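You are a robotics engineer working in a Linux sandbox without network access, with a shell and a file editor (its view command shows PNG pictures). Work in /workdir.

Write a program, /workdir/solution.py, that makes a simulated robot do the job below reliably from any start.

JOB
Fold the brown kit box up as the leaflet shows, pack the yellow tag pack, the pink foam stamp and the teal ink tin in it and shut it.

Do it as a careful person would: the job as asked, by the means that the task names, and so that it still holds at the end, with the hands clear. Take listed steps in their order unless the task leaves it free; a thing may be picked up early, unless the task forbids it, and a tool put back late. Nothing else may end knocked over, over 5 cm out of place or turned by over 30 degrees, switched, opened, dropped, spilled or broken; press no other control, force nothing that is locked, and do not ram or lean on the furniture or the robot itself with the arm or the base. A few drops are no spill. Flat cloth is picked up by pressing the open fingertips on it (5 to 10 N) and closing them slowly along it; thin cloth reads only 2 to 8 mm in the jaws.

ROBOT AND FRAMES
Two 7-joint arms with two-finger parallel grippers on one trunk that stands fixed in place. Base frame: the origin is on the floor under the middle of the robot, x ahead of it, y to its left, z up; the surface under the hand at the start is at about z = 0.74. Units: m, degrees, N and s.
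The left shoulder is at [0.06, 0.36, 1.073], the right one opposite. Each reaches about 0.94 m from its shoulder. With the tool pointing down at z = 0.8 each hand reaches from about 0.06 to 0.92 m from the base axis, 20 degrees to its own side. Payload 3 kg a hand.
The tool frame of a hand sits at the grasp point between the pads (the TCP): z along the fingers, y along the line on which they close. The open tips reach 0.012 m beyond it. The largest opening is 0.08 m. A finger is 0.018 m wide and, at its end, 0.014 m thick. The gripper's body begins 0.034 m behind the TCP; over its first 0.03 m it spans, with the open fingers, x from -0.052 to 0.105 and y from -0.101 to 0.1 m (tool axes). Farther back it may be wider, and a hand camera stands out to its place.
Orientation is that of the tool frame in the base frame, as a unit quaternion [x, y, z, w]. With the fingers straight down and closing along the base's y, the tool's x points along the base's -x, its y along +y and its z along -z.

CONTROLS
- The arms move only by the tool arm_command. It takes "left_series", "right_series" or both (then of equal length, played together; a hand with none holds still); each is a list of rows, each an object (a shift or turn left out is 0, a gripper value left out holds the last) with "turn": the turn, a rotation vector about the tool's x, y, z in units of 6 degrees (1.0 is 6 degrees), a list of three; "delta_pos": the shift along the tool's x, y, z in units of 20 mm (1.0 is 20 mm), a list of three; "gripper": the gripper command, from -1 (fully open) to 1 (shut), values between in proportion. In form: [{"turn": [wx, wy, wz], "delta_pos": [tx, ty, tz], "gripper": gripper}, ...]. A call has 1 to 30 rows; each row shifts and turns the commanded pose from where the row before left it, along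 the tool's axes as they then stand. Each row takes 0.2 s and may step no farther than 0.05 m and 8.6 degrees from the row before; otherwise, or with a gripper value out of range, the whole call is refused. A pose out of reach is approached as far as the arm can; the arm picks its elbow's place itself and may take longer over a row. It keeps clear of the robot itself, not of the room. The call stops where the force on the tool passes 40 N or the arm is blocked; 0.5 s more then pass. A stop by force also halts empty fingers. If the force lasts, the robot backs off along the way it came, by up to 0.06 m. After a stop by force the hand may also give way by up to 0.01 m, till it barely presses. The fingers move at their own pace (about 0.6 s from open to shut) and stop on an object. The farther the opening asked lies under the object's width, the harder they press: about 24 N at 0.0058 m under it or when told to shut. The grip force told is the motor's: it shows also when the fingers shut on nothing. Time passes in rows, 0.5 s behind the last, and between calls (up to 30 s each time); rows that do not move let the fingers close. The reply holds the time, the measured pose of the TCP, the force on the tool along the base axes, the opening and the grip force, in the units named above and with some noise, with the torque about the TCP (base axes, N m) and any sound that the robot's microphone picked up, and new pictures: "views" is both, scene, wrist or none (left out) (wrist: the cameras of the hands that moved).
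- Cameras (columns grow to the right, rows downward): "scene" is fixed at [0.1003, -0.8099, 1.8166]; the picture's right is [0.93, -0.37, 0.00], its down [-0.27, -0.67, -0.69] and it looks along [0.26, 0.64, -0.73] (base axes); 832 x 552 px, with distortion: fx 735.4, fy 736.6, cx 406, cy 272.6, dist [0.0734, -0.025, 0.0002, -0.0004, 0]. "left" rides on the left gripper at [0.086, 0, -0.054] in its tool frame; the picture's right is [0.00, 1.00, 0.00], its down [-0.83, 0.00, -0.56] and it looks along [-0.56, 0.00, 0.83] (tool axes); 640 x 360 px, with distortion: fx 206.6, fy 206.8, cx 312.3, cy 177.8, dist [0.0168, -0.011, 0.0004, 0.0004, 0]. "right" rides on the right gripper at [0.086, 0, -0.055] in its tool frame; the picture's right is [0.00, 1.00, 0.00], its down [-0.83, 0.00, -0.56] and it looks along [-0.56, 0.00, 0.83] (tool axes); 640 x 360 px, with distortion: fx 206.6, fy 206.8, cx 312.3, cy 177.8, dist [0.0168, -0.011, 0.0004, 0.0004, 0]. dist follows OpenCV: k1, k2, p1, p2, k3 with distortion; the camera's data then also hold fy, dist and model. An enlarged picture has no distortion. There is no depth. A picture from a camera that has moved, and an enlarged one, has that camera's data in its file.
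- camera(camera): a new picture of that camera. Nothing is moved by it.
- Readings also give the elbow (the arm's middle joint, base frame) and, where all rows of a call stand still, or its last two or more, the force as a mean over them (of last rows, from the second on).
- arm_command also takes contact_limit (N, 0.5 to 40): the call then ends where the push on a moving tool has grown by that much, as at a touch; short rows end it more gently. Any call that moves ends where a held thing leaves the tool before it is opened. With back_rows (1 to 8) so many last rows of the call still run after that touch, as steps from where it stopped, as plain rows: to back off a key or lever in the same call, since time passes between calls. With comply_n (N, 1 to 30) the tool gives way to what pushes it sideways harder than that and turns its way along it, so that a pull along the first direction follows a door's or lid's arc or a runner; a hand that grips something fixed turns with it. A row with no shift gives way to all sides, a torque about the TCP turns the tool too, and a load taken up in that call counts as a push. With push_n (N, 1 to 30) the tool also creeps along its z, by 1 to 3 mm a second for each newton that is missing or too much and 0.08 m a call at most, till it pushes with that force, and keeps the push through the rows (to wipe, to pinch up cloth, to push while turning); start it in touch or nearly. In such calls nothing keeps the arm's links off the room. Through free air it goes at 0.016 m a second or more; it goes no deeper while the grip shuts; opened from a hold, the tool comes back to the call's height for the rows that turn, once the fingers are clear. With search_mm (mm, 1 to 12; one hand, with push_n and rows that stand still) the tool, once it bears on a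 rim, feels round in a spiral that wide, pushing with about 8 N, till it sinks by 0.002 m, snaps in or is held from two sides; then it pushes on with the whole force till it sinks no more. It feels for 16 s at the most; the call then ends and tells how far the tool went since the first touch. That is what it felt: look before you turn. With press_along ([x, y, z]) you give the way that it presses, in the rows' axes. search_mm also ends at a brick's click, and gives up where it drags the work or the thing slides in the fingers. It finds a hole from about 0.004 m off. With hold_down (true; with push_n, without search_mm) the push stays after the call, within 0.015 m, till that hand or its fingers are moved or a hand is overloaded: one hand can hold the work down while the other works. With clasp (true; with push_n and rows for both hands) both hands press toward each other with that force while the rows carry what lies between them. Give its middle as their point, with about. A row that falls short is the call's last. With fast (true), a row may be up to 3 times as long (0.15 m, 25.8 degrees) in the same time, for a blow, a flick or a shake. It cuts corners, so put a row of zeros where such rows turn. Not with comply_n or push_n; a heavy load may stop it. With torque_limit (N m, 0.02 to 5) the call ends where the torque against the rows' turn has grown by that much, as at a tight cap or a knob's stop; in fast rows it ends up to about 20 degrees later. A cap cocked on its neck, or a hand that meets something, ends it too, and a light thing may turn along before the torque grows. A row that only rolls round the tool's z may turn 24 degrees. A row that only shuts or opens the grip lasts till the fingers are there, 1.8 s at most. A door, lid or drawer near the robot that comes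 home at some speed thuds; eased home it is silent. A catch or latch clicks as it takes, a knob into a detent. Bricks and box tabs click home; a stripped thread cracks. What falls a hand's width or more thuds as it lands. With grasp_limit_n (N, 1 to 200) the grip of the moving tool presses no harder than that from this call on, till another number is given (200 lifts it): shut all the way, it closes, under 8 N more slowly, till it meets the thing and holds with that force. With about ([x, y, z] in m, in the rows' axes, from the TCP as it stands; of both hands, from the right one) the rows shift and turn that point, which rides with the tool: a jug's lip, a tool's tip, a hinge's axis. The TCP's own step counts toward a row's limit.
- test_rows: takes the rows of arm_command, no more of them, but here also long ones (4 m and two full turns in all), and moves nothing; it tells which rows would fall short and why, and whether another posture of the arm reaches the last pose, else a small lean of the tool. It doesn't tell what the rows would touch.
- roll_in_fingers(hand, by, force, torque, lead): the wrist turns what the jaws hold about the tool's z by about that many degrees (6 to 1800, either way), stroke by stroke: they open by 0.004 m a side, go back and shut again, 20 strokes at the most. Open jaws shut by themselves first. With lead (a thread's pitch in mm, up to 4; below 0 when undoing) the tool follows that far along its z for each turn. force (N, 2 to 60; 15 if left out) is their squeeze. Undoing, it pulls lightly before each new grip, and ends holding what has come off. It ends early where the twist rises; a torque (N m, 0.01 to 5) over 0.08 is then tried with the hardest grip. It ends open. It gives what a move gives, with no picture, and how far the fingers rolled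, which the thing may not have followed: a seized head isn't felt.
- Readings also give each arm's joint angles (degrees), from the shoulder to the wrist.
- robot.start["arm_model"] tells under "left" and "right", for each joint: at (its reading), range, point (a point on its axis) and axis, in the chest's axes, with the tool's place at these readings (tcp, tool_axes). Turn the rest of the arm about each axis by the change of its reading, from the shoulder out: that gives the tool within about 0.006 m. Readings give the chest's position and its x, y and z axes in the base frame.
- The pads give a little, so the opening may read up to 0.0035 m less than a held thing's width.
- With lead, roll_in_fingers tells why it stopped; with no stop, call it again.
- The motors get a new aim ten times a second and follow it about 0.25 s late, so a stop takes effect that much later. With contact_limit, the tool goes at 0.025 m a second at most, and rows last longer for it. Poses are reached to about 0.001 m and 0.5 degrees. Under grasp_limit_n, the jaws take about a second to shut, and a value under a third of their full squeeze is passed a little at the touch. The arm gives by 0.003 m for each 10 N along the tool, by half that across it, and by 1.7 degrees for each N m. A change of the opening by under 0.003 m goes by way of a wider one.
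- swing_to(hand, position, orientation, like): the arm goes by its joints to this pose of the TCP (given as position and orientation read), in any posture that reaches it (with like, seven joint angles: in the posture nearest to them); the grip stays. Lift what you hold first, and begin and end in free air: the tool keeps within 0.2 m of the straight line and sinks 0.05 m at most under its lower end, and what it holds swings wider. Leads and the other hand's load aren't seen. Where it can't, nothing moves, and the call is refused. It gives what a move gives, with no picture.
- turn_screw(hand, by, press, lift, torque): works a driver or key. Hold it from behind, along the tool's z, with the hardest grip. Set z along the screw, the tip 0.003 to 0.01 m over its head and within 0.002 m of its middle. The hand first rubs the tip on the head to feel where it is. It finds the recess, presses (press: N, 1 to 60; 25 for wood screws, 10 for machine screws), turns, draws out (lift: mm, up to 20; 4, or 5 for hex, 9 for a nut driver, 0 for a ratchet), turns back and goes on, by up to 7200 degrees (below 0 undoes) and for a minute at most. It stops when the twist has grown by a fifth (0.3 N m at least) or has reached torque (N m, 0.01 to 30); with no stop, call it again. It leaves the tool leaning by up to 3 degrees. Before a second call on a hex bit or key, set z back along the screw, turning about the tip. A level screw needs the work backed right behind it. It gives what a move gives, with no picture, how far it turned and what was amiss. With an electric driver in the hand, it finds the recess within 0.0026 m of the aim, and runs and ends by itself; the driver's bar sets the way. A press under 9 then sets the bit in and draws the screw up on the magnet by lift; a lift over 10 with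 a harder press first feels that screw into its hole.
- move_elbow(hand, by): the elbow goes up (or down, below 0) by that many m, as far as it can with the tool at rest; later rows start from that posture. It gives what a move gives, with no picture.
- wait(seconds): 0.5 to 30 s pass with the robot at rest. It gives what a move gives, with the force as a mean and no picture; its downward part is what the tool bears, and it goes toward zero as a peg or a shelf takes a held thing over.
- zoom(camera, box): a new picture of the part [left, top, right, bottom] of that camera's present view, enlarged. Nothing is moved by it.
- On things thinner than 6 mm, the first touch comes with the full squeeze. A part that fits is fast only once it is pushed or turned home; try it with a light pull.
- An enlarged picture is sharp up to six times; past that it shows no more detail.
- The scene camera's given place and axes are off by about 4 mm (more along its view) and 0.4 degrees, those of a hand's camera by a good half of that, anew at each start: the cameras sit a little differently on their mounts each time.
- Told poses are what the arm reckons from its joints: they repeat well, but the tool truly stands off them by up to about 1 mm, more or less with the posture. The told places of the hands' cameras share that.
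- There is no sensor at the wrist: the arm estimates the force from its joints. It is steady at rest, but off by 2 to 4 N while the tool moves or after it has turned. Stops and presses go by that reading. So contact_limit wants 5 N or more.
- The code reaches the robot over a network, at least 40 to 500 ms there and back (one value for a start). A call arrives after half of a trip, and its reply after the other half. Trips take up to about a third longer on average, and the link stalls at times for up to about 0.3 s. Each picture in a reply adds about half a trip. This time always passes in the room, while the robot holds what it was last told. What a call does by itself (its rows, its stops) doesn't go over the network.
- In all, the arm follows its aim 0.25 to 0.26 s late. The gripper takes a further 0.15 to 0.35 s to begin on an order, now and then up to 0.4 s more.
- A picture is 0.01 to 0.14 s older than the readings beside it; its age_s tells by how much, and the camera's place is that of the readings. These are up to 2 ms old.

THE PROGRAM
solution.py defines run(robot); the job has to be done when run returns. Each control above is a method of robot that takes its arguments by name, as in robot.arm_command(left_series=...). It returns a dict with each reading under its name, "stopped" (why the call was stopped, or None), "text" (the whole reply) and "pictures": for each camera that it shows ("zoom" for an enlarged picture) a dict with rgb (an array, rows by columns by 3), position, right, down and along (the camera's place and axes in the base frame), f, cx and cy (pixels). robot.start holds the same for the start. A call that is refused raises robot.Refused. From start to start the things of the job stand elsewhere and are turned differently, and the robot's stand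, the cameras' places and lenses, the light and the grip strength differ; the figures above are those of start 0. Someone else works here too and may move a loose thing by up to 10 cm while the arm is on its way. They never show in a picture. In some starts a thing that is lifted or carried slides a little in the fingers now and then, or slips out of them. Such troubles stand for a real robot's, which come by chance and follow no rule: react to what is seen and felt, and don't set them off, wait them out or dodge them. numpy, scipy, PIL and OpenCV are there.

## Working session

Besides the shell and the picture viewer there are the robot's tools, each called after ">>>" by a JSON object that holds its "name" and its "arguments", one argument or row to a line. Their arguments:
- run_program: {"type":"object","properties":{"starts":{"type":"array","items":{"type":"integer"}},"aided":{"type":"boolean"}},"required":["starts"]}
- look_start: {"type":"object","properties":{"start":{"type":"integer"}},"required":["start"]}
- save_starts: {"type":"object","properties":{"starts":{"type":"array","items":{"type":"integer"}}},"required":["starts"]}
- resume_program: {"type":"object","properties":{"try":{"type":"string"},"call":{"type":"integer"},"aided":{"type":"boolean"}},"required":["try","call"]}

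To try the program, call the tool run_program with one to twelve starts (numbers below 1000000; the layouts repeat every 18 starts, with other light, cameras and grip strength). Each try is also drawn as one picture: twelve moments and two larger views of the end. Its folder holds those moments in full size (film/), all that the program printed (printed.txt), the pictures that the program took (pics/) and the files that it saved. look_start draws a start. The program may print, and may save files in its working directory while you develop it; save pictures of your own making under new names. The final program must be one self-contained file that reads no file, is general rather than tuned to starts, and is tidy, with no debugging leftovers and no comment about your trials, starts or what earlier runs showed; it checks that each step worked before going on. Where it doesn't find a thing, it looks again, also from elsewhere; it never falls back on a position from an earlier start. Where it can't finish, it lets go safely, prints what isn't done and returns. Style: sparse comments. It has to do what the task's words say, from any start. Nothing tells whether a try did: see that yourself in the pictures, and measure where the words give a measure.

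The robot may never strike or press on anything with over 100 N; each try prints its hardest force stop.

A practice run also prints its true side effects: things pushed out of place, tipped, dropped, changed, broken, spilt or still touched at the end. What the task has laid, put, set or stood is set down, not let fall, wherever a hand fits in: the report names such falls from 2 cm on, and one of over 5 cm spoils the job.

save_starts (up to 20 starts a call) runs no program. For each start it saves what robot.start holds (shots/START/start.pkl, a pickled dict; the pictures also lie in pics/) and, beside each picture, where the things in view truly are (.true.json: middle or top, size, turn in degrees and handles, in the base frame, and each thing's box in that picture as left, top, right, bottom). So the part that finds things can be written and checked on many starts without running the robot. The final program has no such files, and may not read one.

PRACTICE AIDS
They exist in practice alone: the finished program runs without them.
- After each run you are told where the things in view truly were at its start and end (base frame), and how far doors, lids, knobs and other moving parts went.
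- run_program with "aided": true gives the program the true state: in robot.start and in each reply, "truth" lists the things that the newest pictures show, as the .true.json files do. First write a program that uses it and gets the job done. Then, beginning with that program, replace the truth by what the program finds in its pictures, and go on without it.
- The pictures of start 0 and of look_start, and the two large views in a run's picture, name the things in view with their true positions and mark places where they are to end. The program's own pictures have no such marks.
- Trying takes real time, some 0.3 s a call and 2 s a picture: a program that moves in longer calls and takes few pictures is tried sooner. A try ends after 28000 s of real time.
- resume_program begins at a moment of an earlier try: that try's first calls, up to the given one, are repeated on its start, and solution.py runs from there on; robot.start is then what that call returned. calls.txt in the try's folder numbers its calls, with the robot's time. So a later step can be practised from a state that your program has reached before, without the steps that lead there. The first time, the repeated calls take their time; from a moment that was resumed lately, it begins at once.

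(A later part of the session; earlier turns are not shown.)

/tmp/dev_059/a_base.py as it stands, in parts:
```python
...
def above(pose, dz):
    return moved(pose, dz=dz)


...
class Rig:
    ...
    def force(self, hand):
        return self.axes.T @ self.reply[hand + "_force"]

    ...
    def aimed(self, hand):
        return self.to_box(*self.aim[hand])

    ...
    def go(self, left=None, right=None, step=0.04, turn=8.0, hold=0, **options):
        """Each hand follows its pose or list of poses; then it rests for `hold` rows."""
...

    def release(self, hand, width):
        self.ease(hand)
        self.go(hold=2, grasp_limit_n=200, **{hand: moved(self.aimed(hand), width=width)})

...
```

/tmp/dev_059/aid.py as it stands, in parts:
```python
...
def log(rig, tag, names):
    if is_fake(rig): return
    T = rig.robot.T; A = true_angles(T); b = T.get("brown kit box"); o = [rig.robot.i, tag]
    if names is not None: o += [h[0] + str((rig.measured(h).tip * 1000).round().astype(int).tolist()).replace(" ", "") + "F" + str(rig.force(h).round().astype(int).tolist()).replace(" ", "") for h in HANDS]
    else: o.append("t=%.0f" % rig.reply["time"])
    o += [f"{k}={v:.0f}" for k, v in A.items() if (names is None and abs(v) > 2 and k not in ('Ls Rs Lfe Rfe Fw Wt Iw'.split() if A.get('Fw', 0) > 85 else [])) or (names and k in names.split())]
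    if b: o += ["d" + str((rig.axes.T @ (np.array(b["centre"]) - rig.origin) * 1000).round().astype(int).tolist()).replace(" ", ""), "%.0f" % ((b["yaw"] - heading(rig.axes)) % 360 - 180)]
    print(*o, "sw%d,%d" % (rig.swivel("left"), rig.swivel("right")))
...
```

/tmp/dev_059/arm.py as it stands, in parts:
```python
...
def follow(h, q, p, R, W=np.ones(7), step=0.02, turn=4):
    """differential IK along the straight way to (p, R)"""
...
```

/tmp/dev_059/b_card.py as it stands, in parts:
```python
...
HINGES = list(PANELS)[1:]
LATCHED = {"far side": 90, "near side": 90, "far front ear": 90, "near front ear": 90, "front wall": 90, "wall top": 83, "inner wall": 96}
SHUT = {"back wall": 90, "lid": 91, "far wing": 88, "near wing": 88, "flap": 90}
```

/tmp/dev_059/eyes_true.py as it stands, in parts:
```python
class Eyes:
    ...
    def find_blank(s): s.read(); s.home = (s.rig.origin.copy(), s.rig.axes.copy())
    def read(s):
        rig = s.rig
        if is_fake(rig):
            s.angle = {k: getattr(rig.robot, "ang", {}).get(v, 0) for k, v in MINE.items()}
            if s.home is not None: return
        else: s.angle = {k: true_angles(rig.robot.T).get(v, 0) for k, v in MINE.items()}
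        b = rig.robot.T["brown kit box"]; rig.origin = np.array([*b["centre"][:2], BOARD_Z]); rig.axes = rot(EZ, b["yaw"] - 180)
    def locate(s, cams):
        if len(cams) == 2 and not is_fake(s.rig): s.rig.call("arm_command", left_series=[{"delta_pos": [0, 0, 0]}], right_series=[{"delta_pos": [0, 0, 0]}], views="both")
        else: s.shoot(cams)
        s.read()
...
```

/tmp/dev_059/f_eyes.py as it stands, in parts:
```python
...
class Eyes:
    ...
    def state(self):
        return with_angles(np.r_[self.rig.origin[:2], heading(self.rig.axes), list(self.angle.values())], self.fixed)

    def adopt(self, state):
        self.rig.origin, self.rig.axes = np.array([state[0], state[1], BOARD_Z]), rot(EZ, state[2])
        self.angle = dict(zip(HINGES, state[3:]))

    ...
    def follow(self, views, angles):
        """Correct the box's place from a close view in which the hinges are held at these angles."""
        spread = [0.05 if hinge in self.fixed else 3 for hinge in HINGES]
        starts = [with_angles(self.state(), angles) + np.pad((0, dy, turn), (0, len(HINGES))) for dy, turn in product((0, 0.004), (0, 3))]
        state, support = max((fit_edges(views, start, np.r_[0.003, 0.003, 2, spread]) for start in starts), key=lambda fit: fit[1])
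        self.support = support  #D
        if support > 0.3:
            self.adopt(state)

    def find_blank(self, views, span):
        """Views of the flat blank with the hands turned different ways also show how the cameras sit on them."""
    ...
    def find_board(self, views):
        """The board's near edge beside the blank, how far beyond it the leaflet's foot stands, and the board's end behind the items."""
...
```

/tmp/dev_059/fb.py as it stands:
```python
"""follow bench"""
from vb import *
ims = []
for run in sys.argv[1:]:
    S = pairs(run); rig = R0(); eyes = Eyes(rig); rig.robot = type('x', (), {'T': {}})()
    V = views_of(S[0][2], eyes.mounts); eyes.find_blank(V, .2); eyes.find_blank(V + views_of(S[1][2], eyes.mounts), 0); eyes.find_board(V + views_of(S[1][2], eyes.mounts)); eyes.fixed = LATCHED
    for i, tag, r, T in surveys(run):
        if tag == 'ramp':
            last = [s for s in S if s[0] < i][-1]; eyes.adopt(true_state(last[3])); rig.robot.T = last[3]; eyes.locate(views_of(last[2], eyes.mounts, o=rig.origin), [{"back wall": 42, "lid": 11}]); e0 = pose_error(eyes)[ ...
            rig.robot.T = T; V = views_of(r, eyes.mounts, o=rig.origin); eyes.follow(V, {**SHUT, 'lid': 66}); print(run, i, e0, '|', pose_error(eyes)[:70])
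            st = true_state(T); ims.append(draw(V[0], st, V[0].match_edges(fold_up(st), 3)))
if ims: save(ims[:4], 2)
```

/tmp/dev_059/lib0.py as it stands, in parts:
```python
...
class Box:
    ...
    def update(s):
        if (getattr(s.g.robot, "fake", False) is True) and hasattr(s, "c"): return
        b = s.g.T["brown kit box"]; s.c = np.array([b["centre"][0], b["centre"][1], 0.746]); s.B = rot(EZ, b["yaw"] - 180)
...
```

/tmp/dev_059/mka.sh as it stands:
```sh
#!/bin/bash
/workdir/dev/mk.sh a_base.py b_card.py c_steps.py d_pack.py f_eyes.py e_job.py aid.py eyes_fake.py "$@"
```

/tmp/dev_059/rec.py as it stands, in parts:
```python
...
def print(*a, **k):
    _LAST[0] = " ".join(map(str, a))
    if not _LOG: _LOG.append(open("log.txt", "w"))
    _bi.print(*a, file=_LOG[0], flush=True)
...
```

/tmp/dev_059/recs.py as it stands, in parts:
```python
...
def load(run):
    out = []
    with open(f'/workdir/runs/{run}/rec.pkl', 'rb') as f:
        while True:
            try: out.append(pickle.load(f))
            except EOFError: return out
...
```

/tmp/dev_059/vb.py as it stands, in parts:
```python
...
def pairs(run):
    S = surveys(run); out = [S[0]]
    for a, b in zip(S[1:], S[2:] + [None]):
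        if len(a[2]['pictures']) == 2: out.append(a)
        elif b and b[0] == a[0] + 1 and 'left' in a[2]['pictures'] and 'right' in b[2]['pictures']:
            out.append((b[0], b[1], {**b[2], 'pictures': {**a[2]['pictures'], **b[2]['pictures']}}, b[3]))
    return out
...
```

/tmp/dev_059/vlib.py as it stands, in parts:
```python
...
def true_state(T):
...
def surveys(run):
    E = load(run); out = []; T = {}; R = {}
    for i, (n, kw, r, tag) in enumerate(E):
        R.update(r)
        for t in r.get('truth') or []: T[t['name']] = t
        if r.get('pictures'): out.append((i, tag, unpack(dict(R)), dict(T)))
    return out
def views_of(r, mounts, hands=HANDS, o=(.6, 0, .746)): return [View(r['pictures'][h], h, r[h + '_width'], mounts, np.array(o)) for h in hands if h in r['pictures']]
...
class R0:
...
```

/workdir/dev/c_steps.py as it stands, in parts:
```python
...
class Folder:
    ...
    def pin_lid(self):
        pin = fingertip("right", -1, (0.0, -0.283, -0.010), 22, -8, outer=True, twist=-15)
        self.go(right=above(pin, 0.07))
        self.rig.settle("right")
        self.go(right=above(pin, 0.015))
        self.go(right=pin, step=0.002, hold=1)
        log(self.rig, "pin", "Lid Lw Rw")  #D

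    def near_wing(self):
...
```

```bash
cd /workdir/dev; cat recs.py; python3 - <<'E'
from recs import *
E=load('061_start49')
for i in (177,178,179,180): print(i,E[i][0],E[i][2]['text'][:700].replace('\n',' | '),'\n')
E
for t in "pin.*Ls" "pin.*Lid" "seesaw.*Ls" "hold.*Ls" "seesaw.*Lid" "hold.*Lid" " 45 .*Ls" " 45 .*Lid"; do echo "$t"; grep -hE "$t" ../runs/05[89]*/log.txt ../runs/061*/log.txt | sed -E 's/.* l\[[^F]*F\[([^]]*)\] r\[[^F]*F\[([^]]*)\].*/\1|\2/' | tr '\n' ' '; echo; done
```

```text
import pickle, cv2, numpy as np
from scipy.spatial.transform import Rotation as Rot
def load(run):
    out = []
    with open(f'/workdir/runs/{run}/rec.pkl', 'rb') as f:
        while True:
            try: out.append(pickle.load(f))
            except EOFError: return out
def unpack(r):
    r = dict(r); r["pictures"] = {k: {**p, "rgb": cv2.imdecode(p["rgb"], 1)} for k, p in (r.get("pictures") or {}).items()}; return r
def aims(E):
    """commanded poses after each call"""
    H = ('left', 'right'); P = {h: (np.array(E[0][2][h + '_position']), Rot.from_quat(E[0][2][h + '_orientation']).as_matrix()) for h in H}; out = []
    for name, kw, r, tag in E:
        if name == 'arm_command' and 'refused' not in r:
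            for h in H:
                for row in kw.get(h + '_series') or []:
                    p, R = P[h]; P[h] = (p + R @ np.array(row.get('delta_pos', [0, 0, 0])) * .02, R @ Rot.from_rotvec(np.radians(np.array(row.get('turn', [0, 0, 0])) * 6)).as_matrix())
            if r['stopped'] or 'short by' in r['text']: P = {h: (np.array(r[h + '_position']), Rot.from_quat(r[h + '_orientation']).as_matrix()) for h in H}
        out.append(dict(P))
    return out
177 arm_command time: 330.8 | left_position: [0.531, 0.1689, 0.9178] | left_orientation: [0.709, 0.705, -0.018, 0.018] | left_force: [-2.1, 4.2, -1.2] | left_wrist_torque: [0.1, -0.38, 0.06] | left_width: 0.0795 | left_finger_force: 0.1 | left_joint angles: [21.6, 6.5, 0.0, 136.0, 4.6, 36.5, -72.3] | left_elbow: [0.1698, 0.3169, 1.3779] | right_position: [0.5107, -0.2383, 0.7678] | right_orientation: [-0.603, 0.772, 0.067, 0.189] | right_force: [10.4, -2.3, 38.2] | right_wrist_torque: [0.45, 1.44, 0.05] | right_width: 0.0765 | right_finger_force: 0.1 | right_joint angles: [-46.5, 44.0, 40.4, 137.0, -90.8, 4.5, -2.0] | right_elbow: [0.2811, -0.5149, 1.2569] | right joints allow a turn about the tool's z of: [120.0, -290.0] | chest position: [- 

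178 arm_command time: 334.4 | left_position: [0.3614, -0.1428, 0.7689] | left_orientation: [0.714, 0.696, 0.038, 0.062] | left_force: [-1.9, 5.2, -1.6] | left_wrist_torque: [-0.02, -0.33, -0.09] | left_width: 0.0795 | left_finger_force: 0.0 | left_joint angles: [56.0, 35.1, 2.3, 120.6, -21.8, 19.5, -13.4] | left_elbow: [0.197, 0.152, 1.284] | right_position: [0.5098, -0.2375, 0.769] | right_orientation: [-0.603, 0.772, 0.07, 0.188] | right_force: [-1.0, -0.3, 5.0] | right_wrist_torque: [0.24, 0.2, 0.03] | right_width: 0.0765 | right_finger_force: 0.7 | right_joint angles: [-46.9, 43.9, 40.9, 137.4, -89.9, 4.7, -2.9] | right_elbow: [0.28, -0.516, 1.2572] | left joints allow a turn about the tool's z of: [220.0, -190.0] | chest position: [-0.00 

179 arm_command time: 339.6 | left_position: [0.3776, -0.1428, 0.7924] | left_orientation: [0.71, 0.683, 0.109, 0.134] | left_force: [-8.8, 9.9, -4.4] | left_wrist_torque: [0.06, -0.2, -0.41] | left_width: 0.08 | left_finger_force: 0.9 | left_joint angles: [70.7, 33.1, -13.1, 122.3, -33.6, 15.9, -0.2] | left_elbow: [0.157, 0.1401, 1.2939] | right_position: [0.5128, -0.2393, 0.7693] | right_orientation: [-0.603, 0.772, 0.068, 0.189] | right_force: [6.7, -3.8, 6.6] | right_wrist_torque: [0.03, 0.25, 0.19] | right_width: 0.0745 | right_finger_force: 0.0 | right_joint angles: [-47.0, 44.0, 40.9, 137.2, -89.3, 4.8, -3.5] | right_elbow: [0.28, -0.516, 1.2572] | left joints allow a turn about the tool's z of: [230.0, -190.0] | chest position: [-0.00 

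180 arm_command time: 342.1 | left_position: [0.4159, -0.1433, 0.8071] | left_orientation: [0.713, 0.674, 0.061, 0.182] | left_force: [-7.1, 6.3, -0.9] | left_wrist_torque: [-0.28, -0.39, -0.22] | left_width: 0.08 | left_finger_force: 1.0 | left_joint angles: [63.4, 33.0, -11.2, 122.4, -34.7, 6.4, -4.4] | left_elbow: [0.1821, 0.153, 1.2941] | right_position: [0.5122, -0.2389, 0.7689] | right_orientation: [-0.602, 0.773, 0.068, 0.189] | right_force: [4.5, -2.0, 5.7] | right_wrist_torque: [0.16, 0.28, 0.14] | right_width: 0.0752 | right_finger_force: 0.1 | right_joint angles: [-46.8, 44.0, 40.8, 137.1, -89.8, 4.7, -3.0] | right_elbow: [0.28, -0.516, 1.2572] | left joints allow a turn about the tool's z of: [230.0, -200.0] | chest position: [-0. 

pin.*Ls
-7,-1,19|2,-1,1 -3,1,18|-2,-3,-3 -1,2,19|-4,3,1 -2,-1,19|-1,0,0 -1,-1,16|1,-1,-6 -4,0,14|-1,-1,-1 -5,1,14|-2,-2,0 -6,0,26|0,0,-4 -1,0,26|1,-2,3 -2,3,23|1,-4,2 -4,4,22|-5,-1,-4 -3,0,21|1,1,-1 -4,0,21|-1,-2,0 -3,-1,22|-3,0,-2 -7,1,24|3,-4,-4 -3,2,21|1,3,-1 -3,2,26|-1,2,-3 -6,0,22|-2,-2,0 -2,2,18|-3,2,-3 -4,4,26|0,-2,-1 -6,4,24|-4,2,-1 -4,-1,22|1,1,0 -9,2,22|0,-1,-4 
pin.*Lid
-2,0,3|3,-3,27 -3,1,1|3,-2,25 -3,-1,2|1,0,25 -3,1,2|3,-2,26 -3,0,2|2,1,27 -1,4,0|0,-3,23 2,3,0|-1,-2,21 6,0,-2|-3,0,21 1,-1,-4|5,-5,33 1,-2,-5|2,-3,24 1,-1,-4|2,-2,24 -1,-3,0|3,-2,26 0,-3,2|3,-4,28 -3,-2,2|3,-2,28 4,-3,-4|5,-3,30 4,-2,-4|1,-3,27 4,-3,-3|0,-2,28 -1,1,0|2,-4,25 -1,1,0|-2,-3,24 2,1,0|-1,0,23 -2,2,-5|5,-3,33 0,3,-3|6,-3,29 1,2,-3|3,-4,28 2,-1,-2|12,-4,34 2,0,-2|1,-2,24 4,-1,-2|-1,-1,24 0,3,-3|12,-1,35 0,3,-3|4,-5,29 -3,3,-3|2,-3,28 1,3,-3|5,-7,26 -5,4,-2|3,-4,26 0,3,-4|2,-5,26 -2,2,-3|2,-3,26 2,-1,-3|-1,0,26 2,-1,-2|0,-1,26 2,-2,-3|1,0,25 0,0,1|1,-2,27 1,0,2|3,-5,27 1,-1,2|1,-3,29 1,-4,-3|1,-3,29 0,-2,-4|1,-3,25 0,-5,-2|1,-1,24 3,4,0|0,-4,26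 4,4,0|3,-2,25 5,3,1|1,-1,26 -1,-1,0|-1,-2,26 -1,-1,-2|2,-2,27 1,-2,1|-1,1,26 2,-2,-2|5,-3,33 3,0,-2|0,0,28 4,-2,-3|-1,1,27 1,0,5|5,-3,34 1,-1,5|3,-2,28 1,-1,4|1,-2,28 -1,-2,-5|4,-2,30 -3,-2,-5|6,-4,28 -4,-5,-4|3,-1,28 0,1,0|4,-5,26 0,0,-1|0,-4,22 4,-1,-2|1,-1,22 1,-4,1|0,-1,27 1,-2,2|1,-2,26 3,-7,1|0,0,25 -2,4,-1|10,-2,38 -1,5,-3|5,-5,29 -5,6,-1|4,-4,28 3,7,0|0,-3,24 2,6,0|-2,-2,23 3,3,1|-1,-1,22 0,-1,0|11,-1,36 -1,1,-1|2,-2,26 -4,0,-3|-1,-2,23 
seesaw.*Ls
-3,0,4|4,-5,17 0,-2,2|-2,-4,8 2,0,0|-4,2,14 -1,-1,2|-1,0,16 2,-2,-2|3,-1,11 -1,-1,0|-1,-2,7 1,-1,1|1,-2,14 2,1,1|2,-6,15 -1,1,1|2,-5,18 1,1,-1|-6,-2,7 -2,-3,0|3,0,17 -2,-2,0|1,-2,19 -4,0,1|-3,0,10 -4,-2,-1|2,-4,5 3,3,-6|0,-1,9 0,-1,0|0,0,13 -3,-1,-4|-1,-2,11 0,3,-1|-2,0,7 -1,1,-1|0,-2,10 -1,3,-4|-3,1,16 -1,1,0|1,0,10 -1,-2,-2|2,1,10 
hold.*Ls
2,1,2|-7,-5,25 2,-1,-1|-10,-6,17 5,1,-5|-11,-2,23 2,-1,-2|-8,-2,26 10,-1,-5|-8,-3,19 3,1,-2|-9,-5,22 4,1,-1|-8,-4,21 8,3,-2|-6,-6,26 3,3,-2|-7,-7,27 4,1,-4|-13,-4,16 4,-1,-4|-7,0,25 5,-1,-1|-10,-4,23 1,1,0|-12,-2,23 2,1,-3|-5,-5,17 6,3,-8|-6,-4,20 4,1,-3|-7,0,23 2,1,-6|-6,-4,23 7,3,-3|-8,0,18 3,1,-3|-8,-3,21 2,4,-3|-10,0,22 1,4,-3|-8,-4,18 2,1,-4|-6,-2,19 
seesaw.*Lid
-5,3,13|0,1,0 -1,3,7|0,0,1 -1,3,8|0,0,0 -2,3,13|1,-1,2 1,2,10|-1,-1,1 0,4,6|0,0,0 -4,5,7|0,0,2 -1,5,10|1,-1,0 -1,4,11|0,1,0 -2,2,12|0,-1,1 -2,4,15|-2,1,0 -2,2,10|-2,0,1 2,9,12|0,0,2 -4,6,13|0,2,1 -1,4,8|0,0,3 0,4,18|0,0,2 -2,1,6|0,0,1 -2,1,6|1,0,-1 -2,2,13|0,0,2 -3,10,13|0,-1,1 -2,8,10|0,-1,2 -2,3,12|-1,0,-2 
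hold.*Lid
-7,3,19|5,-2,-4 -4,5,18|3,-1,-2 -6,-1,14|2,-1,-1 -6,1,18|5,-2,-1 -5,2,16|8,-4,-2 -6,3,17|3,-2,-2 -7,7,18|5,-3,0 -4,3,17|5,-3,-4 -4,3,16|4,0,0 -5,2,16|6,-3,1 -6,2,18|3,-3,-2 -5,-1,15|3,-3,-2 -2,5,19|7,-2,0 -7,2,18|6,-2,0 -6,0,17|4,-1,0 -2,1,20|5,-1,2 -9,0,16|3,-2,-1 -10,1,17|6,-3,-3 -7,-2,21|6,-2,-1 -8,7,18|3,-2,0 -3,9,18|2,-2,-2 -6,0,18|2,-2,-3 
 45 .*Ls
-3,-1,18|-4,-7,1 3,0,15|-8,-6,-4 3,1,15|-12,-1,0 2,0,18|-10,-2,1 3,-1,17|-6,-2,-3 2,0,13|-8,-4,-1 -3,2,14|-5,-3,-4 -2,0,25|-9,-1,-4 1,-1,25|-5,-3,2 1,3,24|-6,-5,2 -1,1,21|-12,-2,-7 1,-1,20|-6,-3,1 -2,-1,20|-9,-6,0 0,-1,22|-12,-2,-1 -5,-1,24|-5,-6,-3 0,1,19|-7,-1,-4 1,0,24|-9,-1,-2 -3,-2,21|-8,-4,-1 0,2,19|-10,-2,-2 0,4,24|-9,-3,-2 -4,4,22|-14,-1,0 3,1,19|-11,-2,-2 -4,1,22|-8,-2,-3 
 45 .*Lid
-14,3,2|4,-1,26 -10,9,1|5,-1,23 -9,1,-4|5,-3,30 -10,2,2|6,-1,25 -6,1,-3|5,-2,28 -9,4,0|4,-3,24 -9,6,-3|6,-2,31 -7,3,-1|9,-3,35 -7,5,-3|11,-2,36 -8,2,-2|3,1,24 -8,3,3|3,-2,27 -11,-3,-5|3,-1,29 -3,9,-1|3,-1,25 -9,3,1|3,-1,26 -6,2,-3|5,-2,32 -7,1,6|5,-3,33 -12,0,-3|5,-1,29 -8,4,0|4,-3,24 -8,0,2|3,-2,27 -9,10,-4|7,-4,7 -7,10,0|5,-3,22 -12,4,4|7,-3,36 
```

```bash
cd /workdir/dev; python3 - <<'E'
s=open('a_base.py').read()
s=s.replace('''    def release(self, hand, width):''','''    def bear(self, hand, newtons):
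        """Bring a downward press to about this force."""
        self.go(step=0.002, hold=1, **{hand: above(self.aimed(hand), np.clip(0.0003 * (self.force(hand)[2] - newtons), -0.004, 0.004))})

    def release(self, hand, width):''')
open('a_base.py','w').write(s)
s=open('c_steps.py').read()
s=s.replace('''(0.0, -0.283, -0.010), 22''','''(0.0, -0.283, -0.007), 22''')
s=s.replace('''        self.go(right=pin, step=0.002, hold=1)
        log(self.rig, "pin", "Lid Lw Rw")''','''        self.go(right=pin, step=0.002, hold=1)
        self.rig.bear("right", 26)
        log(self.rig, "pin", "Lid Lw Rw")''')
open('c_steps.py','w').write(s)
E
./mka.sh; cat vb.py; OMP_NUM_THREADS=1 python3 fb.py 061_start40 061_start43 061_start48 061_start42
```

```text
"""survey bench: vb.py RUN...   SHOW=call draws; ONLY=tag filter"""
from vlib import *
import os, re
OUT = {"far side": [{"far side": 85, "far front ear": -12, "far back ear": -12}], "near side": [{"near side": 85, "near front ear": -12, "near back ear": -12}], "front ears": [{"far front ear": 86, "near front ear": 86}],
       "front wall": [LATCHED, {"front wall": 46, "wall top": 54, "inner wall": 58}], "back ears": [{"far back ear": 90, "near back ear": 90}], "far wing": [{"far wing": 54}], "near wing": [{"near wing": 54}],
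       "flap": [{"flap": 41}], "flap crease": [{"flap": 90}], "back wall": [{"back wall": 42, "lid": 11}], "shut": [SHUT, {"back wall": 42, "lid": 11}, {"back wall": 70, "lid": 40}], "pack": [{"back wall": 42, "lid": 11}]}
def pairs(run):
    S = surveys(run); out = [S[0]]
    for a, b in zip(S[1:], S[2:] + [None]):
        if len(a[2]['pictures']) == 2: out.append(a)
        elif b and b[0] == a[0] + 1 and 'left' in a[2]['pictures'] and 'right' in b[2]['pictures']:
            out.append((b[0], b[1], {**b[2], 'pictures': {**a[2]['pictures'], **b[2]['pictures']}}, b[3]))
    return out
if __name__ == '__main__':
  for run in sys.argv[1:]:
    S = pairs(run); rig = R0(); eyes = Eyes(rig); rig.robot = type('x', (), {'T': {}})()
    V = views_of(S[0][2], eyes.mounts); eyes.find_blank(V, .2); eyes.find_blank(V + views_of(S[1][2], eyes.mounts), 0); rig.robot.T = S[1][3]; print('==', run, pose_error(eyes)); prev = S[1]; eyes.find_board(V + views_of(S[1][2], eyes.mounts))
    for i, tag, r, T in S[2:]:
        if tag is None: continue
        out = OUT.get(tag[:-1], []); before = true_state(prev[3]); prev = (i, tag, r, T)
        if tag in ('carry>', 'shove>'): before[:3] = true_state(T)[:3] + (.004, -.004, 2)
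        eyes.adopt(before); eyes.fixed = LATCHED if before[3 + HINGES.index('front wall')] > 85 else {}
        if not re.search(os.environ.get('ONLY', ''), tag): continue
        rig.robot.T = T; V = views_of(r, eyes.mounts, o=rig.origin); t0 = time.time()
        ok = eyes.locate(V, out)
        print(i, tag, '' if ok else 'NOT FOUND', pose_error(eyes), '%.1fs' % (time.time() - t0), *['%.2f-%.0f%s' % (f[1], f[2], [int(f[0][3 + HINGES.index(h)]) for h in (out[0] if out and len(out[0]) < 4 else ())]) for f in eyes.fits])
        if os.environ.get('SHOW') == str(i):
            save([draw(v, eyes.state(), mm) for v, mm in zip(V, DBG)] + [cv2.resize(np.uint8(np.dstack([v.card * 255] * 3)), None, fx=2, fy=2) for v in V], 2); sys.exit()
061_start40 360 sup0.79 err-0.3,1.7,-0.0 | sup0.58 err-0.9,4.5,0.7 Fl:93~87
061_start43 335 sup0.75 err-1.3,2.3,-0.1 | sup0.55 err-2.9,4.4,0.8 Fl:93~87
061_start48 317 sup0.84 err0.7,1.3,-0.3  | sup0.50 err1.0,3.6,0.7 Fl:93~88
061_start42 357 sup0.88 err-0.8,0.9,-0.1 | sup0.75 err-0.8,0.9,0.1 
```

View /tmp/s.png

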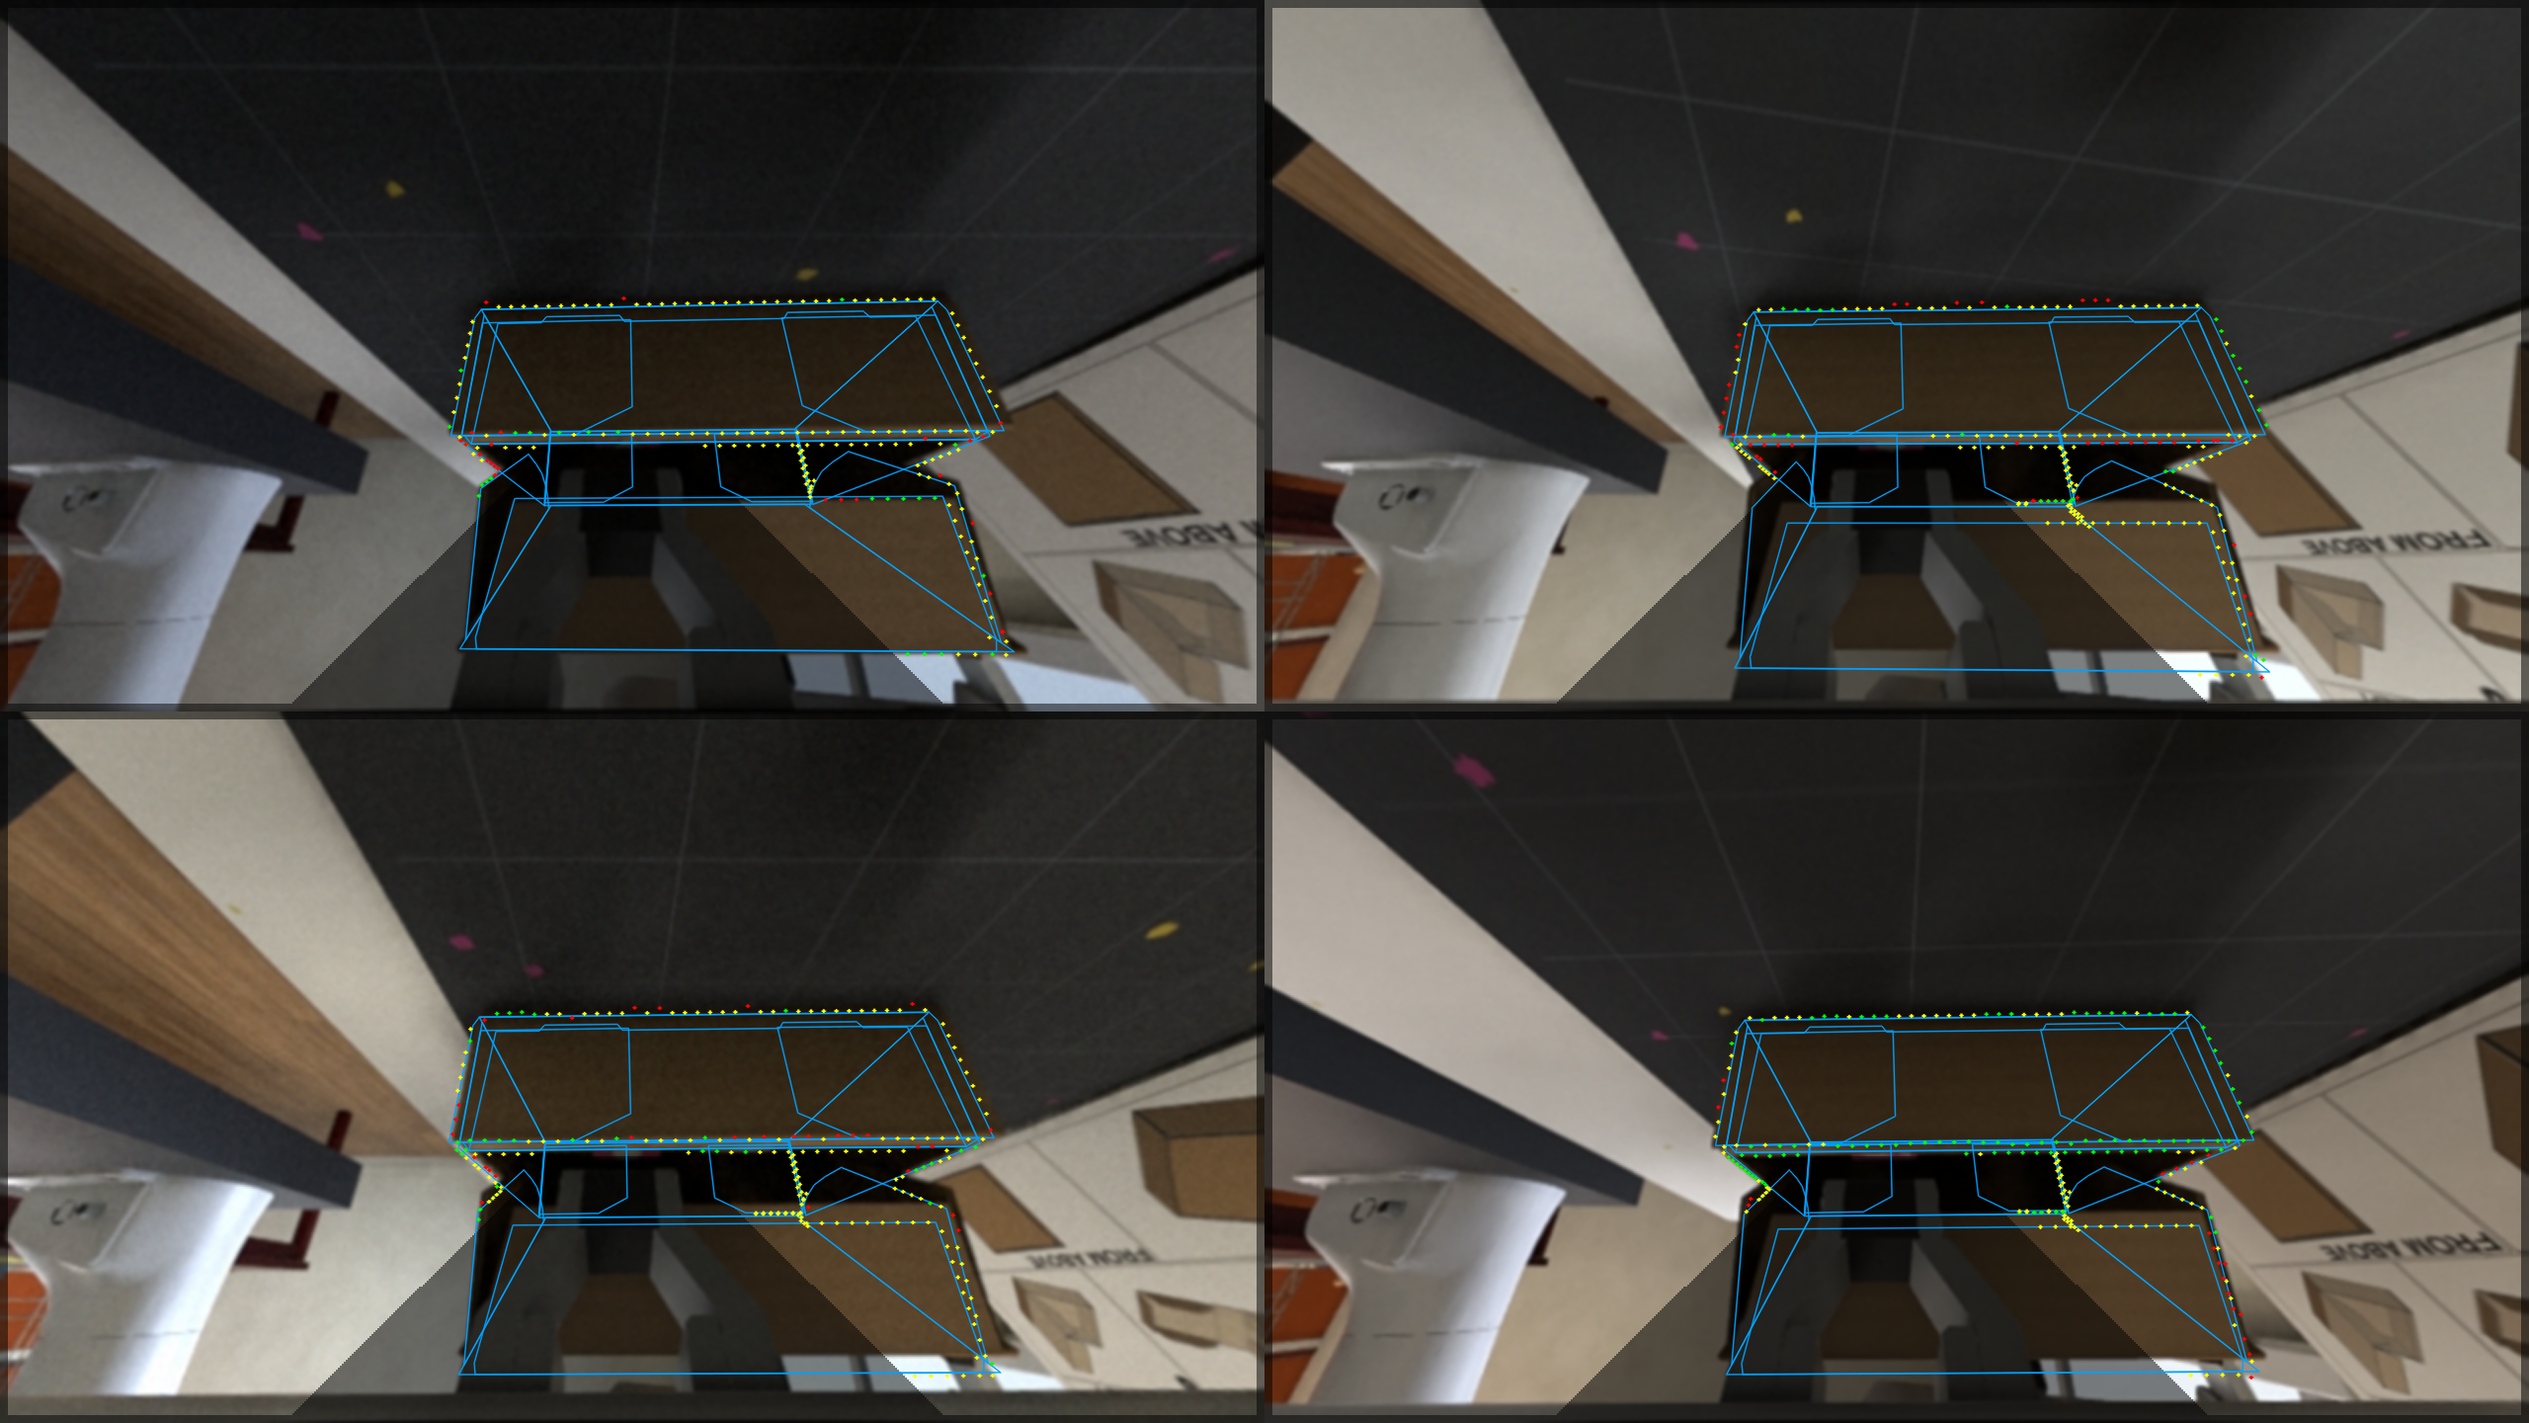

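```bash
cd /workdir/dev; cat > fb2.py <<'E'
"""follow bench 2: caches the situations"""
from vb import *
import pickle, glob
def cases():
    if os.path.exists('/tmp/fb2.pkl'): return pickle.load(open('/tmp/fb2.pkl','rb'))
    C = []
    for run in sorted(os.path.basename(p) for g in ('058*','059*','061*') for p in glob.glob('/workdir/runs/'+g)):
        S = pairs(run); rig = R0(); eyes = Eyes(rig); rig.robot = type('x', (), {'T': {}})()
        V = views_of(S[0][2], eyes.mounts); eyes.find_blank(V, .2); eyes.find_blank(V + views_of(S[1][2], eyes.mounts), 0); eyes.find_board(V + views_of(S[1][2], eyes.mounts)); eyes.fixed = LATCHED
        for i, tag, r, T in surveys(run):
            if tag == 'ramp':
                last = [s for s in S if s[0] < i][-1]; eyes.adopt(true_state(last[3])); eyes.locate(views_of(last[2], eyes.mounts, o=rig.origin), [{"back wall": 42, "lid": 11}])
                C.append((run, dict(eyes.mounts), eyes.state(), true_state(last[3]), true_state(T), r, eyes.board, eyes.leaflet))
    pickle.dump(C, open('/tmp/fb2.pkl','wb')); return C
if __name__ == '__main__':
    D = []
    for run, mounts, est, t0, t1, r, board, leaflet in cases():
        rig = R0(); eyes = Eyes(rig); eyes.mounts.update(mounts); eyes.fixed = LATCHED; eyes.adopt(est); eyes.board, eyes.leaflet = board, leaflet
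        eyes.follow(views_of(r, eyes.mounts, o=rig.origin), {**SHUT, 'lid': 66}); f = lambda d: np.r_[d[:2] @ rig.axes[:2, :2] * 1000, d[2]].round(1)
        D.append(np.r_[f(est - t0), f(t1 - t0), f(eyes.state() - t1)]); print(run, D[-1], '%.2f' % eyes.support, t1[3 + HINGES.index('lid')], round(eyes.angle['lid']))
    print(np.mean(D, 0).round(1), np.std(D, 0).round(1))
E
OMP_NUM_THREADS=1 timeout 570 python3 fb2.py
```

```text
058_start16 [-0.9  0.6 -0.1  0.8  2.7  0.6 -0.4  1.1  0. ] 0.81 64.6 65
058_start17 [ 0.2  0.5 -0.2 -0.2  1.2  0.9  0.5  0.3  0.5] 0.40 65.3 65
058_start3 [ 0.6  0.6 -0.2  2.1  3.4  1.1  1.3  0.6  0.3] 0.71 64.5 64
058_start5 [-1.6  1.5 -0.1  0.5  2.8  1.1 -1.6  1.6 -1.2] 0.40 65.0 65
058_start9 [-0.3  2.  -0.1  1.6  2.3  1.2  0.   2.3  0.2] 0.63 65.0 65
059_start18 [-1.3  0.8 -0.1  0.1  3.3  1.5 -1.3  1.6  0.3] 0.82 65.0 65
059_start22 [-0.9  1.6 -0.3  1.3  3.7  1.5 -1.2  3.  -0.2] 0.78 65.0 65
059_start24 [ 1.4 -0.8 -0.1  1.9  3.   0.5  1.6 -0.6  0.1] 0.76 65.0 65
059_start26 [ 0.2 -0.  -0.2  1.9  2.5  0.7  1.4  0.7  0.3] 0.57 65.3 67
059_start28 [-0.5  3.4  0.   0.2  3.3  1.1  0.2  3.5  0.3] 0.43 65.0 66
059_start29 [ 0.7  0.8 -0.1  2.5  3.2  1.   0.1  1.5 -0.6] 0.43 65.1 65
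059_start30 [-0.7  0.6 -0.3  1.1  2.7  0.9  0.4  1.2  0.6] 0.75 65.4 67
059_start33 [-1.6  1.8 -0.1 -0.7  4.7  0.9 -1.1  2.3 -0.1] 0.58 64.7 64
061_start40 [-0.2  1.7 -0.   1.4  2.8  1.5 -0.9  4.5  0.7] 0.58 65.1 65
061_start42 [-0.8  0.9 -0.1  0.4  2.8  0.9 -0.7  0.4  0.2] 0.75 65.0 64
061_start43 [-1.2  2.4 -0.1  1.1  3.6  1.3 -2.5  3.7  1.2] 0.55 65.0 65
061_start45 [-0.3  2.  -0.2  0.7  5.1  1.3 -0.1  1.2  0. ] 0.48 64.5 64
061_start48 [ 0.7  1.3 -0.3  2.5  2.6  0.6  1.3  3.   1. ] 0.50 65.3 66
061_start49 [ 0.6  0.8 -0.2  1.8  1.9  0.5  0.5  1.9 -0.1] 0.49 64.8 66
061_start52 [ 1.2  1.4 -0.2  2.8  2.9  0.8  2.5  1.6  0.5] 0.49 65.1 65
061_start53 [ 0.8  1.   0.   1.6  3.2  0.8  1.1  2.  -0. ] 0.66 64.9 65
[-0.2  1.2 -0.1  1.2  3.   1.   0.1  1.8  0.2] [0.9 0.9 0.1 0.9 0.8 0.3 1.2 1.2 0.5]
```

```bash
cd /workdir/dev; python3 - <<'E'
s=open('f_eyes.py').read()
s=s.replace('''        if support > 0.3:
            self.adopt(state)
''','''        if support > 0.3:
            state[:2] -= np.clip((state - self.state())[:2] / 2, -0.002, 0.002)       # a single view is itself unsure by this much
            self.adopt(state)
''')
open('f_eyes.py','w').write(s)
E
./mka.sh; OMP_NUM_THREADS=1 timeout 570 python3 fb2.py | cut -c1-80; cat vlib.py; cat ib.py
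```

```text
058_start16 [-0.9  0.6 -0.1  0.8  2.7  0.6 -1.  -0.5  0. ] 0.81 64.6 65
058_start17 [ 0.2  0.5 -0.2 -0.2  1.2  0.9  0.4 -0.3  0.5] 0.40 65.3 65
058_start3 [ 0.6  0.6 -0.2  2.1  3.4  1.1 -0.1 -1.1  0.3] 0.71 64.5 64
058_start5 [-1.6  1.5 -0.1  0.5  2.8  1.1 -1.9  0.1 -1.2] 0.40 65.0 65
058_start9 [-0.3  2.  -0.1  1.6  2.3  1.2 -0.9  1.   0.2] 0.63 65.0 65
059_start18 [-1.3  0.8 -0.1  0.1  3.3  1.5 -1.4 -0.4  0.3] 0.82 65.0 65
059_start22 [-0.9  1.6 -0.3  1.3  3.7  1.5 -1.6  1.1 -0.2] 0.78 65.0 65
059_start24 [ 1.4 -0.8 -0.1  1.9  3.   0.5  0.6 -2.2  0.1] 0.76 65.0 65
059_start26 [ 0.2 -0.  -0.2  1.9  2.5  0.7 -0.1 -0.9  0.3] 0.57 65.3 67
059_start28 [-0.5  3.4  0.   0.2  3.3  1.1 -0.3  1.8  0.3] 0.43 65.0 66
059_start29 [ 0.7  0.8 -0.1  2.5  3.2  1.  -0.9 -0.5 -0.6] 0.43 65.1 65
059_start30 [-0.7  0.6 -0.3  1.1  2.7  0.9 -0.7 -0.5  0.6] 0.75 65.4 67
059_start33 [-1.6  1.8 -0.1 -0.7  4.7  0.9 -1.   0.3 -0.1] 0.58 64.7 64
061_start40 [-0.2  1.7 -0.   1.4  2.8  1.5 -1.1  2.5  0.7] 0.58 65.1 65
061_start42 [-0.8  0.9 -0.1  0.4  2.8  0.9 -0.9 -0.7  0.2] 0.75 65.0 64
061_start43 [-1.2  2.4 -0.1  1.1  3.6  1.3 -2.4  1.6  1.2] 0.55 65.0 65
061_start45 [-0.3  2.  -0.2  0.7  5.1  1.3 -0.5 -0.8  0. ] 0.48 64.5 64
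061_start48 [ 0.7  1.3 -0.3  2.5  2.6  0.6 -0.3  1.1  1. ] 0.50 65.3 66
061_start49 [ 0.6  0.8 -0.2  1.8  1.9  0.5 -0.4  0.4 -0.1] 0.49 64.8 66
061_start52 [ 1.2  1.4 -0.2  2.8  2.9  0.8  0.4  0.   0.5] 0.49 65.1 65
061_start53 [ 0.8  1.   0.   1.6  3.2  0.8  0.1  0.  -0. ] 0.66 64.9 65
[-0.2  1.2 -0.1  1.2  3.   1.  -0.7  0.1  0.2] [0.9 0.9 0.1 0.9 0.8 0.3 0.8 1.1 
"""vision bench helpers"""
import os, sys, pickle, json, glob, time
from recs import load, unpack
src = "".join(open('/workdir/dev/' + f).read() for f in ("a_base.py", "b_card.py", "c_steps.py", "d_pack.py", "f_eyes.py", "aid.py"))
exec(compile(src, "all", "exec"))
def true_state(T):
    A = true_angles(T); b = T['brown kit box']; st = np.array([*b['centre'][:2], (b['yaw'] % 360) - 180] + [A.get(MINE[h], 0) for h in HINGES], float)
    name = {v: k for k, v in SHORT.items()}; ref = {}
    for i, h in enumerate(HINGES):
        t = T.get('brown kit box ' + name[MINE[h]]); p = PANELS[h]
        if t is None or 'ear' in h or 'wing' in h: continue
        ref[i + 1] = (p.outward * p.crease, np.array(t['pivot']))
    def err(x):
        F = fold_up(np.r_[x, st[3:]]); return np.concatenate([(F[k][0] @ a + F[k][1] - b_)[:2] for k, (a, b_) in ref.items()] + [x[:2] - st[:2], [(x[2] - st[2]) * .001]])
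    st[:3] = least_squares(err, st[:3]).x
    return st
def surveys(run):
    E = load(run); out = []; T = {}; R = {}
    for i, (n, kw, r, tag) in enumerate(E):
        R.update(r)
        for t in r.get('truth') or []: T[t['name']] = t
        if r.get('pictures'): out.append((i, tag, unpack(dict(R)), dict(T)))
    return out
def views_of(r, mounts, hands=HANDS, o=(.6, 0, .746)): return [View(r['pictures'][h], h, r[h + '_width'], mounts, np.array(o)) for h in hands if h in r['pictures']]
def draw(view, state, match=None, z=2):
    im = cv2.resize(view.rgb.clip(0, 255).astype(np.uint8), None, fx=z, fy=z, interpolation=cv2.INTER_CUBIC); F = fold_up(state)
    im[cv2.resize(view.free.astype(np.uint8), None, fx=z, fy=z) == 0] //= 2
    P = lambda p: tuple(np.int32((np.array(p) + .5) * z * 16 - 8).tolist())
    for part, (R, t) in zip(PANELS.values(), F):
        uv = view.project(np.pad(part.outline, ((0, 0), (0, 1))) @ R.T + t).clip(-3000, 3000)
        for a, b in zip(uv, np.roll(uv, -1, 0)): cv2.line(im, P(a), P(b), (0, 160, 255), 1, cv2.LINE_AA, 4)
    if match is not None and len(match[0]):
        index, points, across, target, _, w = match; Rs, ts = map(np.array, zip(*F)); px = view.project(np.einsum("nij,nj->ni", Rs[index], points) + ts[index])
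        e = target - (px * across).sum(1)
        for p, a, d, ww in zip(px, across, e, w): cv2.circle(im, P(p + a * d * (ww > 0)), 24, (255, 255, 0) if ww == 0 else (0, 255, 0) if abs(d) < 1.2 else (255, 0, 0), -1, cv2.LINE_AA, 4)
    return im
def save(ims, cols=1, path='/tmp/s.png'):
    ims = list(ims) + [ims[0] * 0] * (-len(ims) % cols)
    cv2.imwrite(path, np.vstack([np.hstack(ims[i:i + cols]) for i in range(0, len(ims), cols)])[..., ::-1])
def shot(n):
    S = pickle.load(open(f'/workdir/shots/{n}/start.pkl', 'rb')); T = {}
    for f in glob.glob(f'/workdir/shots/{n}/pics/*.true.json'):
        for t in json.load(open(f))['things']: T[t['name']] = t
    return S, T
FLAT = np.r_[.02, .02, 5, np.full(14, .5)]

class R0:
    def __init__(s): s.origin = np.array([.62, 0, BOARD_Z]); s.axes = np.eye(3)
from vlib import *
for run in sys.argv[1:]:
    S = surveys(run); rig = R0(); eyes = Eyes(rig); rig.robot = type('x', (), {'T': {}})()
    P=[s for s in S if s[1] is None]
    V = views_of(S[0][2], eyes.mounts); eyes.find_blank(V, .2); V2=[v for s in P[1:3] for v in views_of(s[2], eyes.mounts)][:2]; eyes.find_blank(V + V2, 0); eyes.find_board(V + V2); o=["%.3f %.3f %.1f"%(eyes.leaflet,eyes.board_end,heading(eyes.board[1])-heading(rig.axes))]
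    for i,tag,r,T in S:
        if tag in ('pack','park','pack>') and 'left' in r['pictures'] and len(o)<int(os.environ.get('N',14)):
            rig.robot.T=T; eyes.adopt(true_state(T)); seen=eyes.find_items(views_of(r,eyes.mounts,['left'],o=rig.origin))
            k = min(ITEMS, key=lambda k: np.linalg.norm(np.subtract(T[k]['centre'], r['left_position'])) if k in T else 9)
            o.append(f"{i}{k[0]}:"+(item_error(eyes,k) if k in seen else 'NO%.2f'%eyes.scores[k]).replace('sc0','').replace(' err',' '))
    print(run,*o,sep=' | ')
```

```bash
cd /workdir/dev; cat > sl.py <<'E'
from recs import *
import sys, glob, os
N=('yellow tag pack','pink foam stamp','teal ink tin')
for run in sorted(os.path.basename(p) for g in sys.argv[1:] for p in glob.glob('/workdir/runs/'+g)):
    try: E=load(run)
    except Exception as e: continue
    T={}
    for i,(n,kw,r,tag) in enumerate(E):
        for t in r.get('truth') or []: T[t['name']]=t
        if 'left the tool' in (r.get('stopped') or ''):
            p=np.array(r['left_position']); T2=dict(T)
            for e in E[i:i+12]:
                for t in e[2].get('truth') or []: T2[t['name']]=t
            k=min([k for k in N if k in T2],key=lambda k:np.linalg.norm(np.array(T2[k]['centre'])[:2]-p[:2])); t=T2[k]
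            print(run,i,tag,r['stopped'][11:32],'tip z %.0f'%((p[2]-.0123-.746)*1000),k[:6],((np.array(t['centre'])-p)[:2]*1000).round(),'z%.0f'%((t['centre'][2]-.746)*1000),t.get('tilt'),'y%.2f'%p[1], 'rows',len(kw.get('left_series') or []))
E
python3 sl.py '04*' '05*' '06*'
```

```text
051_start16 209 pack row 3 (left hand): th tip z 77 yellow [12. 40.] z9 0 y0.22 rows 7
051_start7 190 pack row 4 (left hand): th tip z 70 yellow [ 2. -1.] z9 0 y0.37 rows 4
054_start0 12 park row 4 (left hand): th tip z 80 pink f [ 1. -1.] z10 0 y0.19 rows 4
054_start0 280 pack row 9 (left hand): th tip z 80 yellow [ 44. 120.] z9 0 y0.12 rows 14
055_start16 279 pack row 10 (left hand): t tip z 80 yellow [ -5. 123.] z9 0 y0.03 rows 13
059_start26 302 pack row 4 (left hand): th tip z 80 pink f [-3.  1.] z10 0 y0.27 rows 4
059_start30 23 park row 12 (left hand): t tip z 29 yellow [-1. -1.] z9 0 y0.22 rows 13
061_start40 276 pack row 4 (left hand): th tip z 80 pink f [-3.  1.] z10 0 y0.36 rows 4
061_start40 317 pack row 4 (left hand): th tip z 80 teal i [ 2. -0.] z10 0 y0.48 rows 4
061_start52 309 pack row 4 (left hand): th tip z 80 pink f [-1. -7.] z8 10 y0.45 rows 4
061_start52 354 pack row 10 (left hand): t tip z 81 teal i [ -9. 143.] z10 0 y0.21 rows 19
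```

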